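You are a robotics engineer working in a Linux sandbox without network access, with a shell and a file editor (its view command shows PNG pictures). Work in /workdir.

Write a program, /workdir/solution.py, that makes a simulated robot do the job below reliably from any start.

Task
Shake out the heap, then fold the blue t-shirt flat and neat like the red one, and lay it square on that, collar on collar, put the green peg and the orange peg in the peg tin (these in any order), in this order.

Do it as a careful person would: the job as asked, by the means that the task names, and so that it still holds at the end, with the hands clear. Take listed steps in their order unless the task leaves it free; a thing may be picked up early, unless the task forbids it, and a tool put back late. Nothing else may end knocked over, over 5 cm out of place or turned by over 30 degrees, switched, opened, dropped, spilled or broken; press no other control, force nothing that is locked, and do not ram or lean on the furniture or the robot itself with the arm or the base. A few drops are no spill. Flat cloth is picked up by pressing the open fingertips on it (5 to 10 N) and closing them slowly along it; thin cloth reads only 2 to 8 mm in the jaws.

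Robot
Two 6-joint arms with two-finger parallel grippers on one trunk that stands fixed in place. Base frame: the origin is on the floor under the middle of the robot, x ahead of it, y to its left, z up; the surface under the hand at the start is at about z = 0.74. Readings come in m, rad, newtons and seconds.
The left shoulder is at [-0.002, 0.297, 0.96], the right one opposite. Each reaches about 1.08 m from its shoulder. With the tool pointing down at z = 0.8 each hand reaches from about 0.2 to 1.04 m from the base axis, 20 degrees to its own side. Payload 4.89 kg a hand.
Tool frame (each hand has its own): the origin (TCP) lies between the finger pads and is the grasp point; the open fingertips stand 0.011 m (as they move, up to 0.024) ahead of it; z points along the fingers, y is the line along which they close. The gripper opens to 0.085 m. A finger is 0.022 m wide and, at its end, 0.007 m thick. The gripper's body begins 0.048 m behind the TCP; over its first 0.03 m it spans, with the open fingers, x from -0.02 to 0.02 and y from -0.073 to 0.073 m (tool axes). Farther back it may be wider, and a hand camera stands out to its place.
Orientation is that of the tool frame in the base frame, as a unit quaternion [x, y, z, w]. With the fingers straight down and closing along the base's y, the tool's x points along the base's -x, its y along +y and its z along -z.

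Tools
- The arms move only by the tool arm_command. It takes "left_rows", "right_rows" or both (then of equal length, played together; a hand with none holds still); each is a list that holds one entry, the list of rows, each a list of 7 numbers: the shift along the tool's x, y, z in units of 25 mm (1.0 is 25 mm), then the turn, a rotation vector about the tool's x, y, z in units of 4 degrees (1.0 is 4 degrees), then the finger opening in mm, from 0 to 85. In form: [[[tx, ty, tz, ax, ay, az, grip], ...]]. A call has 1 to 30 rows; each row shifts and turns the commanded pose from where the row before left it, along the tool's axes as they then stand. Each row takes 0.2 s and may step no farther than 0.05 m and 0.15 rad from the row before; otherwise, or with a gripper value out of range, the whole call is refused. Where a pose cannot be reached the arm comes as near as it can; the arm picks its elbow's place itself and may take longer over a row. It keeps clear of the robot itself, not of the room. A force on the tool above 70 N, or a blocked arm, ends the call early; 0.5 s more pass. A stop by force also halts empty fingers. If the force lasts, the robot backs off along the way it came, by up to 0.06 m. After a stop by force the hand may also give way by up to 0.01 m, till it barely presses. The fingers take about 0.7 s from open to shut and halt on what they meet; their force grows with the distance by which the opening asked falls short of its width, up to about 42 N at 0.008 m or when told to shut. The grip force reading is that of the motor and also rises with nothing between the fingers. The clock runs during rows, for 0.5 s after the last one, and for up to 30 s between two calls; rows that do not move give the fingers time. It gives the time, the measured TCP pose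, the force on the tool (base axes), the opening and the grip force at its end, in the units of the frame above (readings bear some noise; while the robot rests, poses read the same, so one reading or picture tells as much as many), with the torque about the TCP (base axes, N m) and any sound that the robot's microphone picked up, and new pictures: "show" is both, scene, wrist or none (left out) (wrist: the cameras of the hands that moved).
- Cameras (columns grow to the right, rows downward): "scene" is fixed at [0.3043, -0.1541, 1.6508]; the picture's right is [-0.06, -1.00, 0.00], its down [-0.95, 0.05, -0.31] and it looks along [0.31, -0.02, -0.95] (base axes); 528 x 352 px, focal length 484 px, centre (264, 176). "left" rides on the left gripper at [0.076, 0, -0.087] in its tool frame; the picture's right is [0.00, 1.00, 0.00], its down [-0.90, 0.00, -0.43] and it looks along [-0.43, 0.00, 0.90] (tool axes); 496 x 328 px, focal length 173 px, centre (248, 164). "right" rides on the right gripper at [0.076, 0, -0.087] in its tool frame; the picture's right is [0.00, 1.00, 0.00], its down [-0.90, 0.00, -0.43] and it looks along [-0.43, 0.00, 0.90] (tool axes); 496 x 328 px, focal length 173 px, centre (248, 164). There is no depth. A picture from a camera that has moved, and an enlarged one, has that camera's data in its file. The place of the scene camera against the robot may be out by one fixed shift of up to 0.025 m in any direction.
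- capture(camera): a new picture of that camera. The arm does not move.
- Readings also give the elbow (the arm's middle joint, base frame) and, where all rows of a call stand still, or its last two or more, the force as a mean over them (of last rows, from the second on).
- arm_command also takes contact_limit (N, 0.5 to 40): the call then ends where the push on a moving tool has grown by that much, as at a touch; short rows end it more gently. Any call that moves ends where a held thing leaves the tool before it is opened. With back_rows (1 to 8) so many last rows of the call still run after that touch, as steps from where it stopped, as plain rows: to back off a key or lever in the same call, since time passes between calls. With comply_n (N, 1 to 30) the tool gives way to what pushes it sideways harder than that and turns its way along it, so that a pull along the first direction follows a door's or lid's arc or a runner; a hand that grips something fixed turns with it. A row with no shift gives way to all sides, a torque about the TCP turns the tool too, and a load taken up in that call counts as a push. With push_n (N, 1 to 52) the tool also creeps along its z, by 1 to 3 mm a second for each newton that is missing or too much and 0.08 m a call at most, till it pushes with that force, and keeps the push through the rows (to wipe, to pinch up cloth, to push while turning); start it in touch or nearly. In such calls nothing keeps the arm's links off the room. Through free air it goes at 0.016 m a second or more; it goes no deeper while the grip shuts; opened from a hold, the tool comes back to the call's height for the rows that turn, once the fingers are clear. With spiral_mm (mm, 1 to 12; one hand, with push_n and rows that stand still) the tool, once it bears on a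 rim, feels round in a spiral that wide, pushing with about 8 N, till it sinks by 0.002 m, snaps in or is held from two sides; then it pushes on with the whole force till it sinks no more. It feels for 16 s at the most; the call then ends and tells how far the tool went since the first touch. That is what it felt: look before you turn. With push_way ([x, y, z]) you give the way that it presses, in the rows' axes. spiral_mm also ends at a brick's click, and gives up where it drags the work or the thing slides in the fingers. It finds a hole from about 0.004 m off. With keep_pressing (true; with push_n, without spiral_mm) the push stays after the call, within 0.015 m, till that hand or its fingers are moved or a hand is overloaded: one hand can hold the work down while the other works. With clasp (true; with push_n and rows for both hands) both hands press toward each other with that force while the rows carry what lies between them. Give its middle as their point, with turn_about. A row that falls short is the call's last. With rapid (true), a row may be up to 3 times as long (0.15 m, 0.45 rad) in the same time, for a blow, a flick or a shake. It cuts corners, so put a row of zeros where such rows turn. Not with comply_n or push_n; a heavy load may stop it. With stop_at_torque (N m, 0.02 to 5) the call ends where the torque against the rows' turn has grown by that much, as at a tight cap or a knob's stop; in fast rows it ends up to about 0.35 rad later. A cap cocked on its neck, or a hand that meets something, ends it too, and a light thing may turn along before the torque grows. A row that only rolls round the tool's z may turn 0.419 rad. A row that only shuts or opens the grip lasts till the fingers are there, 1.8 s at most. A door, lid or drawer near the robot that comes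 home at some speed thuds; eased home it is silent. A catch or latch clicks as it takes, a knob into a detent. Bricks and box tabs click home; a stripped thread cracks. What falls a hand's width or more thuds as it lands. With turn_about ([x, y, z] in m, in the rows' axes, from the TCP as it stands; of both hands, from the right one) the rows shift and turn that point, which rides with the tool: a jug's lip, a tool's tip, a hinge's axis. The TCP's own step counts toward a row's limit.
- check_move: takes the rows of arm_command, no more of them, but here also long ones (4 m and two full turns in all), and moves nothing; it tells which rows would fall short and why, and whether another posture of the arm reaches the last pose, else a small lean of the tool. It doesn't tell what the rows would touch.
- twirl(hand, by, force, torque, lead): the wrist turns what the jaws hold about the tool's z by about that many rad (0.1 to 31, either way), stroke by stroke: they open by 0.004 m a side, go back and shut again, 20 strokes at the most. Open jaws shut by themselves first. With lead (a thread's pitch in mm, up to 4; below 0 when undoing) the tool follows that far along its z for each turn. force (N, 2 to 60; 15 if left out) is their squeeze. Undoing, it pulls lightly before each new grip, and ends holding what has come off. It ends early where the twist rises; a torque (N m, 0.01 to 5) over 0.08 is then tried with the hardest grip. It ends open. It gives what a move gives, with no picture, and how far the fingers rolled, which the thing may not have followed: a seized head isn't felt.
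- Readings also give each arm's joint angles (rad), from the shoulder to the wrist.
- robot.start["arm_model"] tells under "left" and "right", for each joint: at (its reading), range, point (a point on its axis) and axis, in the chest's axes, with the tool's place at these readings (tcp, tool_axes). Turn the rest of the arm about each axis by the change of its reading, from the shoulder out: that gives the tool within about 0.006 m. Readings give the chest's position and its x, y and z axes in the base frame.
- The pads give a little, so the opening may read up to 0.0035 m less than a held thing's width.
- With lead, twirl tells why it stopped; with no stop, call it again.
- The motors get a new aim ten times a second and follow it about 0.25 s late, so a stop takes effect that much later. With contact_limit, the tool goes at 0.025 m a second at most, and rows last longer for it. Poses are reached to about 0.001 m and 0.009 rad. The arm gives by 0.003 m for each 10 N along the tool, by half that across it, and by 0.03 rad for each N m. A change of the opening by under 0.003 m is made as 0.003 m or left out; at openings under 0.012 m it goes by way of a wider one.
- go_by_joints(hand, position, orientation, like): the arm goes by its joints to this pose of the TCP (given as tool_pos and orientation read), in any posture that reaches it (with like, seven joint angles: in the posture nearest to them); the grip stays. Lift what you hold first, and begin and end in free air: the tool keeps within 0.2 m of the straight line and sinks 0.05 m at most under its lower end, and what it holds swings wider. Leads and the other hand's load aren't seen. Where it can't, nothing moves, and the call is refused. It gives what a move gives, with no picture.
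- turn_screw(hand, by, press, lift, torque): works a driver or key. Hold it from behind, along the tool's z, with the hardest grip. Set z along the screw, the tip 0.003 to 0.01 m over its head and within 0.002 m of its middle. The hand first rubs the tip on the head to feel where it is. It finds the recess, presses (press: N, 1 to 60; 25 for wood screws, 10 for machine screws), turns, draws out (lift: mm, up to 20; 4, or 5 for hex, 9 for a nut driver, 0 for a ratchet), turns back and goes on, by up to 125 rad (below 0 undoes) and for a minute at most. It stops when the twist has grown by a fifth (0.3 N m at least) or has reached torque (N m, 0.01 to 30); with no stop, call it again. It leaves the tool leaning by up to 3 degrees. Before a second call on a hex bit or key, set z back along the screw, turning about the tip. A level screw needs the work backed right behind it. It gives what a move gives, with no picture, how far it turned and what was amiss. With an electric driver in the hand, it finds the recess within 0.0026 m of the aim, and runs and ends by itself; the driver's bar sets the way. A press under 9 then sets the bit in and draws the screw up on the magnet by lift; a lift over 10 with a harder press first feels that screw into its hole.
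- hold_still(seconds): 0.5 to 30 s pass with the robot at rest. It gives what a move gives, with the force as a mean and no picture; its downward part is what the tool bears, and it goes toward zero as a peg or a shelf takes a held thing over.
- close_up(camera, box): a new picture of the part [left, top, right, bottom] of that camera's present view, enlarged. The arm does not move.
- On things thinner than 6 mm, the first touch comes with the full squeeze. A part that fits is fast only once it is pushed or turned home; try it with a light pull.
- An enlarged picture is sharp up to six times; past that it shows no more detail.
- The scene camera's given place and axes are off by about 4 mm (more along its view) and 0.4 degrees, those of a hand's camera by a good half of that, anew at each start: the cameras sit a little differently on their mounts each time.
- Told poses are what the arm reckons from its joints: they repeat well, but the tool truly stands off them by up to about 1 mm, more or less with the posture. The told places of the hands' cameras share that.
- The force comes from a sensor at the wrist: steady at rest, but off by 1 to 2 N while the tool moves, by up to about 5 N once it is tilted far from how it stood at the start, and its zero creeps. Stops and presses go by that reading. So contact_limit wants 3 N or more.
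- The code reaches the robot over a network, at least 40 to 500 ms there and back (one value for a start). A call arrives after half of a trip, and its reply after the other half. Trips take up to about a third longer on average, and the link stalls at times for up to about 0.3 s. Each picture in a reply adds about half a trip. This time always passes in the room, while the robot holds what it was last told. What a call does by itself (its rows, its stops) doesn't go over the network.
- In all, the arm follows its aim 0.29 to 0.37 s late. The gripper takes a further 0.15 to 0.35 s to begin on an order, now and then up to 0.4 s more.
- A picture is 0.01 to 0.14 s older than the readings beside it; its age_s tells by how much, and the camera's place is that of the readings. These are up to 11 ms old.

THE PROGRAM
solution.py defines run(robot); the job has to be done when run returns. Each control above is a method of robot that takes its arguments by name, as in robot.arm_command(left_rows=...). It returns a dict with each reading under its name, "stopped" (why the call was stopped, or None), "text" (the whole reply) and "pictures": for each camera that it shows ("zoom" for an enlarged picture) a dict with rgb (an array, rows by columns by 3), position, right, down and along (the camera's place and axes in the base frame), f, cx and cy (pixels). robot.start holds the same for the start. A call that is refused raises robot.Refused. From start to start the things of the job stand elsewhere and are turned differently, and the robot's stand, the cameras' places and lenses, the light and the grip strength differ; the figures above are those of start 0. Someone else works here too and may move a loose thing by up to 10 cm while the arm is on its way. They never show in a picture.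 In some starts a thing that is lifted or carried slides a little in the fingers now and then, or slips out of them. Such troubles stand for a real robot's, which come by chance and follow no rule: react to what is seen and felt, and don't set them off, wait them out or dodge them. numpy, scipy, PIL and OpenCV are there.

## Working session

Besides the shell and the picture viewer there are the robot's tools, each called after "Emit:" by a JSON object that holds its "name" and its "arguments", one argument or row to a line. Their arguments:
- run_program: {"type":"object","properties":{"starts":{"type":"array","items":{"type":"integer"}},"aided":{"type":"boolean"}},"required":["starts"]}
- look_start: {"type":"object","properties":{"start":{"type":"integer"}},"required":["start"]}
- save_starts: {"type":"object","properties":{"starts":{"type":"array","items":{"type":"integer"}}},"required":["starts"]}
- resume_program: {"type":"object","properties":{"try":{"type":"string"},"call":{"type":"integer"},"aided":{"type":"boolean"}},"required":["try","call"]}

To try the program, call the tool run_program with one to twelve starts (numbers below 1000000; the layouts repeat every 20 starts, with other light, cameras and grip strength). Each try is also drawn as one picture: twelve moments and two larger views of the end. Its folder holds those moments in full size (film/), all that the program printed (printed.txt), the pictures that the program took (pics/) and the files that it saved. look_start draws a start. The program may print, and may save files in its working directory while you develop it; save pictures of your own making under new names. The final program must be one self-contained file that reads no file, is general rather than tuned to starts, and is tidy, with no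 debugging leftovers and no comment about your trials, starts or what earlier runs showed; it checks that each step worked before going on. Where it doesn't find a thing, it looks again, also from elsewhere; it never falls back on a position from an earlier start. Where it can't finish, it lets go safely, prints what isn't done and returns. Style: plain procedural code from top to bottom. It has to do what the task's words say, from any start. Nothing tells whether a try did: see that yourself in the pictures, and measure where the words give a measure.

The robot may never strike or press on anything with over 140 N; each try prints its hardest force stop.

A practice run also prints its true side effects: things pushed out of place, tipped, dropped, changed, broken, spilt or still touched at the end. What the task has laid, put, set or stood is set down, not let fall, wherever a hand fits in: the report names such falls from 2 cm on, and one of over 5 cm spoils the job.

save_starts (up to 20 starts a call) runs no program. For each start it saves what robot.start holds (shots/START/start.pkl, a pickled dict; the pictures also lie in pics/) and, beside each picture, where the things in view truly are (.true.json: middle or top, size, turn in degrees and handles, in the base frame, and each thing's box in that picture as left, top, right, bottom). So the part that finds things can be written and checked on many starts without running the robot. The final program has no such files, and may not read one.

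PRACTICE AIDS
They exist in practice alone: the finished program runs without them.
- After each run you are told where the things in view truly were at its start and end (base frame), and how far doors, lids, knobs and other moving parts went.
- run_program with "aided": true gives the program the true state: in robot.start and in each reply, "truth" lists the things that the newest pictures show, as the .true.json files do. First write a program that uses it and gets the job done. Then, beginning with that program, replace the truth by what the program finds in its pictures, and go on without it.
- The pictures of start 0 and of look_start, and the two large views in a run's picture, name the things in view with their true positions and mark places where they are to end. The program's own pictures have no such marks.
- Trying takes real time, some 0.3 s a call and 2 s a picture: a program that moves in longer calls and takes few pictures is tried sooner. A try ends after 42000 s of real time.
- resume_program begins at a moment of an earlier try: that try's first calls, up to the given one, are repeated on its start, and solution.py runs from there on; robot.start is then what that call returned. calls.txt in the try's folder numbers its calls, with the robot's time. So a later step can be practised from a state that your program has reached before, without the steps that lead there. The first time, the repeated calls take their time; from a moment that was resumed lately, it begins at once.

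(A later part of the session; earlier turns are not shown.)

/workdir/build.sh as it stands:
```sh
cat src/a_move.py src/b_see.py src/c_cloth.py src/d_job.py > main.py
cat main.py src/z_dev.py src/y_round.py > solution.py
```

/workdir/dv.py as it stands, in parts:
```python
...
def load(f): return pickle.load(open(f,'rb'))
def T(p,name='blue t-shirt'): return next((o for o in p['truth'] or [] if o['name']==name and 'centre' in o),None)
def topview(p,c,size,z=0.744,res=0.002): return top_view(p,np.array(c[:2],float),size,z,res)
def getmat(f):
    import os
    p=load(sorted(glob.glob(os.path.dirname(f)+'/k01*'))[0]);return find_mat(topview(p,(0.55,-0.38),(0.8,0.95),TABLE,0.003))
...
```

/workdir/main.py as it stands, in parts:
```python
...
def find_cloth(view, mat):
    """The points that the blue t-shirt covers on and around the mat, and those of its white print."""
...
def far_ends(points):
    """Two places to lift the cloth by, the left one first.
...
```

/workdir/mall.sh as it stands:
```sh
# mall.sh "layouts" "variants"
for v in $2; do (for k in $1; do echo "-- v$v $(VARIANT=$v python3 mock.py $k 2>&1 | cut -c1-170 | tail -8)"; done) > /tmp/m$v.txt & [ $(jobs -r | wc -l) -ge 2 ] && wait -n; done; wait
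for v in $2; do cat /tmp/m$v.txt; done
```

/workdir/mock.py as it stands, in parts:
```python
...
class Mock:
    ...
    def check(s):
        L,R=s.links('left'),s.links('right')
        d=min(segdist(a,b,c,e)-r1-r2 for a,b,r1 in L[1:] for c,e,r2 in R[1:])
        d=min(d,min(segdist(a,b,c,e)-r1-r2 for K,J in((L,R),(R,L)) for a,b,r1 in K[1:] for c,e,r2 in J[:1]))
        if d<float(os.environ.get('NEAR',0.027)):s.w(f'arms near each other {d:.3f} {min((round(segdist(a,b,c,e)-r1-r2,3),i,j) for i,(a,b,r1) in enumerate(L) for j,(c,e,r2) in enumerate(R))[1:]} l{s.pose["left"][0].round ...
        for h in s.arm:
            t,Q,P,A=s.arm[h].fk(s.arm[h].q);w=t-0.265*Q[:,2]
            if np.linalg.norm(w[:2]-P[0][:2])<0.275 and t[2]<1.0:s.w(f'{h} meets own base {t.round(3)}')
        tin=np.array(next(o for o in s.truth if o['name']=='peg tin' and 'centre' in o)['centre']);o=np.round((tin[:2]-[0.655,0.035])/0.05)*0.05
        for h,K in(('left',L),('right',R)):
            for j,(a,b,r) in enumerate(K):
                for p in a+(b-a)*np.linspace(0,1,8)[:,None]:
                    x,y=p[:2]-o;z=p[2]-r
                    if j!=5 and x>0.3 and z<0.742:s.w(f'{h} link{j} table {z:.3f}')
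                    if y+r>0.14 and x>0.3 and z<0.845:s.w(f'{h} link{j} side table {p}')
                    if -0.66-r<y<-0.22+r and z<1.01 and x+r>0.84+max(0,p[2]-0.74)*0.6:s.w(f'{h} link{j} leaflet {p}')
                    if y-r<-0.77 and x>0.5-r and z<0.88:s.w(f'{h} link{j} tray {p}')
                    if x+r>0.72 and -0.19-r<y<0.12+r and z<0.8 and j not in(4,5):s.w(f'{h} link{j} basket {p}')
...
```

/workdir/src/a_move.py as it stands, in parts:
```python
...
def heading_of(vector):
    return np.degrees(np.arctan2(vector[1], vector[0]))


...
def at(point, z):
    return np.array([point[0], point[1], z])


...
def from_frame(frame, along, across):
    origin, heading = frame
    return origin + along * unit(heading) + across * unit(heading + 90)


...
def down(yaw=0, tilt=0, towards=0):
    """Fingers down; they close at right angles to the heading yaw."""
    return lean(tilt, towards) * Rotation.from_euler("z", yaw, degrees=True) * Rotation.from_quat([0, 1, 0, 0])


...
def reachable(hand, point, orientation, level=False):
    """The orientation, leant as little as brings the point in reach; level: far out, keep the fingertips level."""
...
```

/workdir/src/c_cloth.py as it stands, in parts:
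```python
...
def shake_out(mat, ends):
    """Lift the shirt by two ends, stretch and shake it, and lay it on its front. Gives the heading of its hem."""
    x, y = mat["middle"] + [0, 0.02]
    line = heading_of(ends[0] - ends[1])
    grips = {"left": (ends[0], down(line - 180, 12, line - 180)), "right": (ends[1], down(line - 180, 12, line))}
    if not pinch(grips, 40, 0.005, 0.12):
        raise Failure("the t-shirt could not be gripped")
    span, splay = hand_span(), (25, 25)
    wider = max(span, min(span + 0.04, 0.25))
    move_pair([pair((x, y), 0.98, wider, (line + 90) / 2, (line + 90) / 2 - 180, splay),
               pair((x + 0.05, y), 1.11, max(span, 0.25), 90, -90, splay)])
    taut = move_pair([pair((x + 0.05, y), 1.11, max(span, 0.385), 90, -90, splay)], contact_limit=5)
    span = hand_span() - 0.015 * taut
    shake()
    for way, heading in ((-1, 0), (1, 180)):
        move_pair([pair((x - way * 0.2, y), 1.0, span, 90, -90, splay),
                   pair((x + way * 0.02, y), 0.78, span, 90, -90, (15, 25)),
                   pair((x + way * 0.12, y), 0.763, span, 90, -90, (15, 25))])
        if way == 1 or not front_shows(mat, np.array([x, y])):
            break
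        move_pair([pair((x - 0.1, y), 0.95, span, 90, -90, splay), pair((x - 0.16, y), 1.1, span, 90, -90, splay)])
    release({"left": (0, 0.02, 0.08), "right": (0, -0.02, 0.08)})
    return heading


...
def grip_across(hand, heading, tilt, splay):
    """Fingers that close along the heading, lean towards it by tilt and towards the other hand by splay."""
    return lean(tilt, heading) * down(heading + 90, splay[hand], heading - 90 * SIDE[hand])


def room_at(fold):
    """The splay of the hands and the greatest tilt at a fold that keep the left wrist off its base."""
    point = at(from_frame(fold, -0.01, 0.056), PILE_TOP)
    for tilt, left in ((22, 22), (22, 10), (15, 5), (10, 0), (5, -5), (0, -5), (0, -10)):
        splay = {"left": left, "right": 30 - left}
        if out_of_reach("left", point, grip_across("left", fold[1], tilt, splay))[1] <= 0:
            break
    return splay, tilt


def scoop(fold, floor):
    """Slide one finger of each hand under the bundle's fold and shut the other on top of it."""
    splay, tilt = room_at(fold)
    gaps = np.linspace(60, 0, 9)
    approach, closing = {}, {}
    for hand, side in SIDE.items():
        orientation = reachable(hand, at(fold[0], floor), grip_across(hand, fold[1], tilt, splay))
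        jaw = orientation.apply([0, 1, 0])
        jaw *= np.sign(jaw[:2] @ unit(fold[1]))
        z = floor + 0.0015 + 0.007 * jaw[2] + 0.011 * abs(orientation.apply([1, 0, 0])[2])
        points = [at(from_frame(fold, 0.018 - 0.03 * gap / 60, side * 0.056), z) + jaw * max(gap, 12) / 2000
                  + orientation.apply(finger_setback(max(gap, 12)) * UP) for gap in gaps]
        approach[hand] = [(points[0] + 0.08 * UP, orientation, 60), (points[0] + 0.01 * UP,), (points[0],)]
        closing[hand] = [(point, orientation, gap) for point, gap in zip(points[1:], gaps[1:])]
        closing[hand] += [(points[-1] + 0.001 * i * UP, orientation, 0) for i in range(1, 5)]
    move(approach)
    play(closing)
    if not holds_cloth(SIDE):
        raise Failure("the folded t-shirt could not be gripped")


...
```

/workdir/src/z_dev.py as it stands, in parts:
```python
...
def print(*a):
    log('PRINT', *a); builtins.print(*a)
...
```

```bash
cd /workdir; ls shots/16/pics; python3 - <<'E'
import json
print([o['name'] for o in json.load(open('/workdir/shots/16/pics/000_scene.true.json'))['things']])
import cv2,numpy as np
a=[cv2.imread(f'/workdir/shots/16/pics/000_{c}.png') for c in('scene','right')]
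cv2.imwrite('/workdir/v/a.png',np.hstack([cv2.resize(i,(640,426)) for i in a]))
E
```

```text
000_left.json
000_left.png
000_left.true.json
000_right.json
000_right.png
000_right.true.json
000_scene.json
000_scene.png
000_scene.true.json
['blue t-shirt', 'green peg', 'peg tin', 'orange peg', 'folded red t-shirt', 'filter lid', 'peg tin', 'folded cream t-shirt', 'drip filter', 'coffee tray leaflet', 'blue rag', 'enamel cup', 'wicker basket']
```

View /workdir/v/a.png

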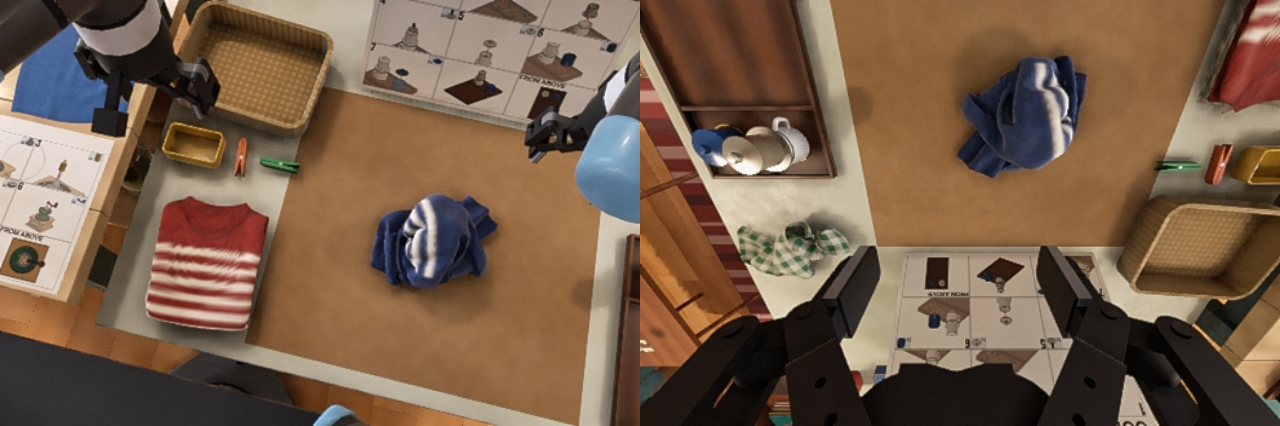

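```bash
cd /workdir; sed -i 's/0\.056/0.062/g; s/"right": 30 - left/"right": 32 - left/' src/c_cloth.py; sed -i 's/x+r>0.84+max(0,p\[2\]-0.74)\*0.6/x+r>0.847+max(0,p[2]-r-0.74)*0.72/' mock.py; sh build.sh; bash mall.sh "1 10 3 11 16 13" "0" | grep -v "^Done"; bash mall.sh "1 7 13 15 16" "3 4 5 6" | grep -v "^Done"; bash mall.sh "3 17 11 0" "2" | grep -v "^Done"
```

```text
-- v0 ===== 1
time 224.60000000000028 calls 104
-- v0 ===== 10
time 223.0000000000003 calls 104
-- v0 ===== 3
time 246.50000000000034 calls 112
-- v0 ===== 11
time 247.5000000000003 calls 112
-- v0 ===== 16
time 224.80000000000027 calls 104
-- v0 ===== 13
time 225.8000000000003 calls 104
-- v3 ===== 1
While folding the t-shirt, TEST.
test over
time 183.10000000000016 calls 74
-- v3 ===== 7
While folding the t-shirt, TEST.
test over
time 185.10000000000016 calls 74
-- v3 ===== 13
While folding the t-shirt, TEST.
test over
time 183.90000000000018 calls 74
-- v3 ===== 15
While folding the t-shirt, TEST.
test over
time 183.50000000000017 calls 74
-- v3 ===== 16
While folding the t-shirt, TEST.
test over
time 184.30000000000018 calls 74
-- v4 ===== 1
While folding the t-shirt, the bundle came out untidy.
test over
time 203.00000000000017 calls 81
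-- v4 ===== 7
While folding the t-shirt, the bundle came out untidy.
test over
time 204.00000000000017 calls 81
-- v4 ===== 13
While folding the t-shirt, the bundle came out untidy.
test over
time 203.40000000000018 calls 81
-- v4 ===== 15
While folding the t-shirt, the bundle came out untidy.
test over
time 203.00000000000017 calls 81
-- v4 ===== 16
While folding the t-shirt, the bundle came out untidy.
test over
time 203.80000000000018 calls 81
-- v5 ===== 1
time 275.30000000000024 calls 122
-- v5 ===== 7
time 274.5000000000003 calls 122
-- v5 ===== 13
time 276.30000000000024 calls 122
-- v5 ===== 15
   !!! call 76 carry/scoop right meets own base [ 0.266 -0.113  0.816]
time 277.5000000000003 calls 122
-- v5 ===== 16
   !!! call 76 carry/scoop right meets own base [ 0.261 -0.081  0.817]
time 276.30000000000024 calls 122
-- v6 ===== 1
test over
time 125.60000000000004 calls 48
-- v6 ===== 7
test over
time 127.00000000000001 calls 48
-- v6    !!! call 24 shake_out/pinch left link6 basket [ 0.786 -0.181  0.81 ]
   !!! call 24 shake_out/pinch left link1 side table [0.782 0.104 0.879]
   !!! call 24 shake_out/pinch left link2 side table [0.782 0.104 0.879]
   !!! call 24 shake_out/pinch left link3 basket [ 0.748 -0.064  0.85 ]
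   !!! call 24 shake_out/pinch left link4 leaflet [ 0.741 -0.18   0.796]
   !!! call 24 shake_out/pinch left link6 table 0.714
test over
time 127.60000000000002 calls 48
-- v6    !!! call 24 shake_out/pinch left link6 leaflet [ 0.788 -0.172  0.849]
   !!! call 24 shake_out/pinch left link3 leaflet [ 0.774 -0.126  0.853]
   !!! call 24 shake_out/pinch left link3 basket [ 0.774 -0.126  0.853]
   !!! call 24 shake_out/pinch left link4 leaflet [ 0.774 -0.126  0.853]
   !!! call 24 shake_out/pinch left link6 basket [ 0.798 -0.16   0.779]
   !!! call 24 shake_out/pinch left link4 table 0.740
test over
time 127.40000000000003 calls 48
-- v6    !!! call 24 shake_out/pinch left link6 leaflet [ 0.795 -0.15   0.814]
   !!! call 24 shake_out/pinch left link6 basket [ 0.795 -0.15   0.814]
   !!! call 24 shake_out/pinch left link3 basket [ 0.772 -0.073  0.845]
   !!! call 24 shake_out/pinch left link4 leaflet [ 0.762 -0.133  0.809]
   !!! call 24 shake_out/pinch left link6 table 0.718
   !!! call 24 shake_out/pinch left link7 basket [ 0.709 -0.142  0.772]
test over
time 128.00000000000003 calls 48
-- v2 ===== 3
time 240.30000000000035 calls 110
-- v2 ===== 17
time 241.50000000000028 calls 110
-- v2 ===== 11
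time 241.5000000000003 calls 110
-- v2 ===== 0
time 242.90000000000032 calls 110
```

```bash
cd /workdir; python3 - <<'E'
s=open('src/c_cloth.py').read()
s=s.replace('''    grips = {"left": (ends[0], down(line - 180, 12, line - 180)), "right": (ends[1], down(line - 180, 12, line))}
''','''    yaw = max(line, 90) - 180
    grips = {"left": (ends[0], down(yaw, 12, yaw)), "right": (ends[1], down(yaw, 12, yaw + 180))}
''').replace("(line + 90) / 2, (line + 90) / 2 - 180, splay)","(line + 90) / 2, (yaw - 90) / 2, splay)")
s=s.replace("reachable(hand, at(fold[0], floor), grip_across(hand, fold[1], tilt, splay))","reachable(hand, at(from_frame(fold, -0.012, side * 0.062), floor), grip_across(hand, fold[1], tilt, splay))")
open('src/c_cloth.py','w').write(s)
E
sh build.sh; bash mall.sh "1 7 13 15 16" "5 6" | grep -v "^Done"; python3 - <<'E'
exec(open('/workdir/dv.py').read())
import os
for f in sorted(glob.glob('/workdir/data/0*/k01_mat.pkl')):
    try:
        p=load(f);M=getmat(f);P,W=find_cloth(topview(p,M['middle'],(0.54,0.62)),M);e=far_ends(P);print(f[-22:-12],round(heading_of(e[0]-e[1])),np.linalg.norm(e[0]-e[1]).round(2),end=' | ')
    except Exception as x:print('x',end=' ')
E
```

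```text
-- v5 ===== 1
time 275.30000000000024 calls 122
-- v5 ===== 7
time 274.5000000000003 calls 122
-- v5 ===== 13
time 276.30000000000024 calls 122
-- v5 ===== 15
time 277.5000000000003 calls 122
-- v5 ===== 16
time 276.30000000000024 calls 122
-- v6 ===== 1
test over
time 125.00000000000003 calls 48
-- v6 ===== 7
test over
time 125.80000000000003 calls 48
-- v6 ===== 13
test over
time 124.80000000000004 calls 48
-- v6 ===== 15
test over
time 125.00000000000004 calls 48
-- v6 ===== 16
test over
time 125.20000000000003 calls 48
8_start220 123 0.2 | 8_start226 124 0.2 | 8_start229 124 0.2 | 8_start233 123 0.2 | 8_start235 123 0.2 | 8_start237 123 0.2 | 9_start240 123 0.2 | 9_start245 123 0.2 | 9_start246 123 0.2 | 9_start247 123 0.19 | 9_start249 123 0.2 | 9_start252 124 0.2 | 9_start253 124 0.19 | 9_start255 123 0.2 | 9_start256 123 0.2 | 9_start257 123 0.2 | 9_start258 123 0.19 | 9_start259 123 0.2 | 0_start261 123 0.2 | 0_start262 123 0.2 | 0_start263 123 0.2 | 0_start264 123 0.19 | 0_start267 123 0.2 | 0_start270 123 0.19 | 0_start271 122 0.2 | 0_start273 123 0.2 | 0_start274 123 0.2 | 0_start275 123 0.2 | 0_start276 124 0.2 | 0_start277 123 0.2 | 
```

```bash
cd /workdir; python3 - <<'E'
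exec(open('/workdir/dv.py').read())
for f in sorted(glob.glob('/workdir/data/*/k*_pressed.pkl')+glob.glob('/workdir/data/*/k*_end.pkl')):
    p=load(f);o=T(p);print(f[14:],o['top_z'],o.get('size'),o['lies_open'])
print(o);print(T(p,'folded red t-shirt'))
E
ls runs/010_start274; cat runs/010_start274/printed.txt | tail -5
```

```text
009_start240/k21_end.pkl 0.825 None 0.29
009_start245/k19_end.pkl 0.833 None 0.24
009_start246/k20_end.pkl 0.823 None 0.24
009_start247/k20_end.pkl 0.837 None 0.25
009_start247/k22_pressed.pkl 0.836 None 0.25
009_start252/k19_end.pkl 0.829 None 0.22
009_start252/k21_pressed.pkl 0.827 None 0.22
009_start253/k20_end.pkl 0.822 None 0.3
009_start256/k18_end.pkl 0.831 None 0.24
009_start258/k19_end.pkl 0.825 None 0.24
009_start258/k21_pressed.pkl 0.825 None 0.25
009_start259/k18_end.pkl 0.824 None 0.22
010_start262/k16_end.pkl 0.82 None 0.29
010_start270/k14_end.pkl 0.821 None 0.31
010_start273/k15_end.pkl 0.827 None 0.31
010_start274/k15_end.pkl 0.817 None 0.31
{'name': 'blue t-shirt', 'centre': [0.389, -0.012, 0.795], 'corners': [[0.288, 0.081, 0.796], [0.283, -0.102, 0.802], [0.5, -0.11, 0.79], [0.49, 0.098, 0.774]], 'top_z': 0.817, 'own_corners': [[0.459, 0.023, 0.789], [0.454, -0.07, 0.793], [0.428, 0.005, 0.795], [0.455, -0.031, 0.793]], 'lies_open': 0.31, 'neck': [0.507, -0.012, 0.783]}
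{'name': 'folded red t-shirt', 'centre': [0.414, -0.01, 0.771], 'size': [0.189, 0.229, 0.021], 'yaw': -89.0, 'tilt': 0, 'foot_top_z': [0.761, 0.782]}
calls.txt
film
film.png
k01_mat.pkl
k02_look.pkl
k03_half.pkl
k04_scene.pkl
k05_lay1.pkl
k06_hem.pkl
k07_shoulders.pkl
k08_sleeve.pkl
k09_corner.pkl
k10_sleeve.pkl
k11_corner.pkl
k12_pile.pkl
k13_half.pkl
k14_oend.pkl
k15_end.pkl
k16_look.pkl
k17_look.pkl
k18_look.pkl
k19_peg.pkl
k20_look.pkl
k21_look.pkl
k22_look.pkl
k23_peg.pkl
log.txt
pics
printed.txt
solution.py
```

```bash
cd /workdir; rm -f slots/*; sh build.sh; python3 -c "import ast;ast.parse(open('solution.py').read())"; cp -r src src_r6
```

```text
(no output)
```

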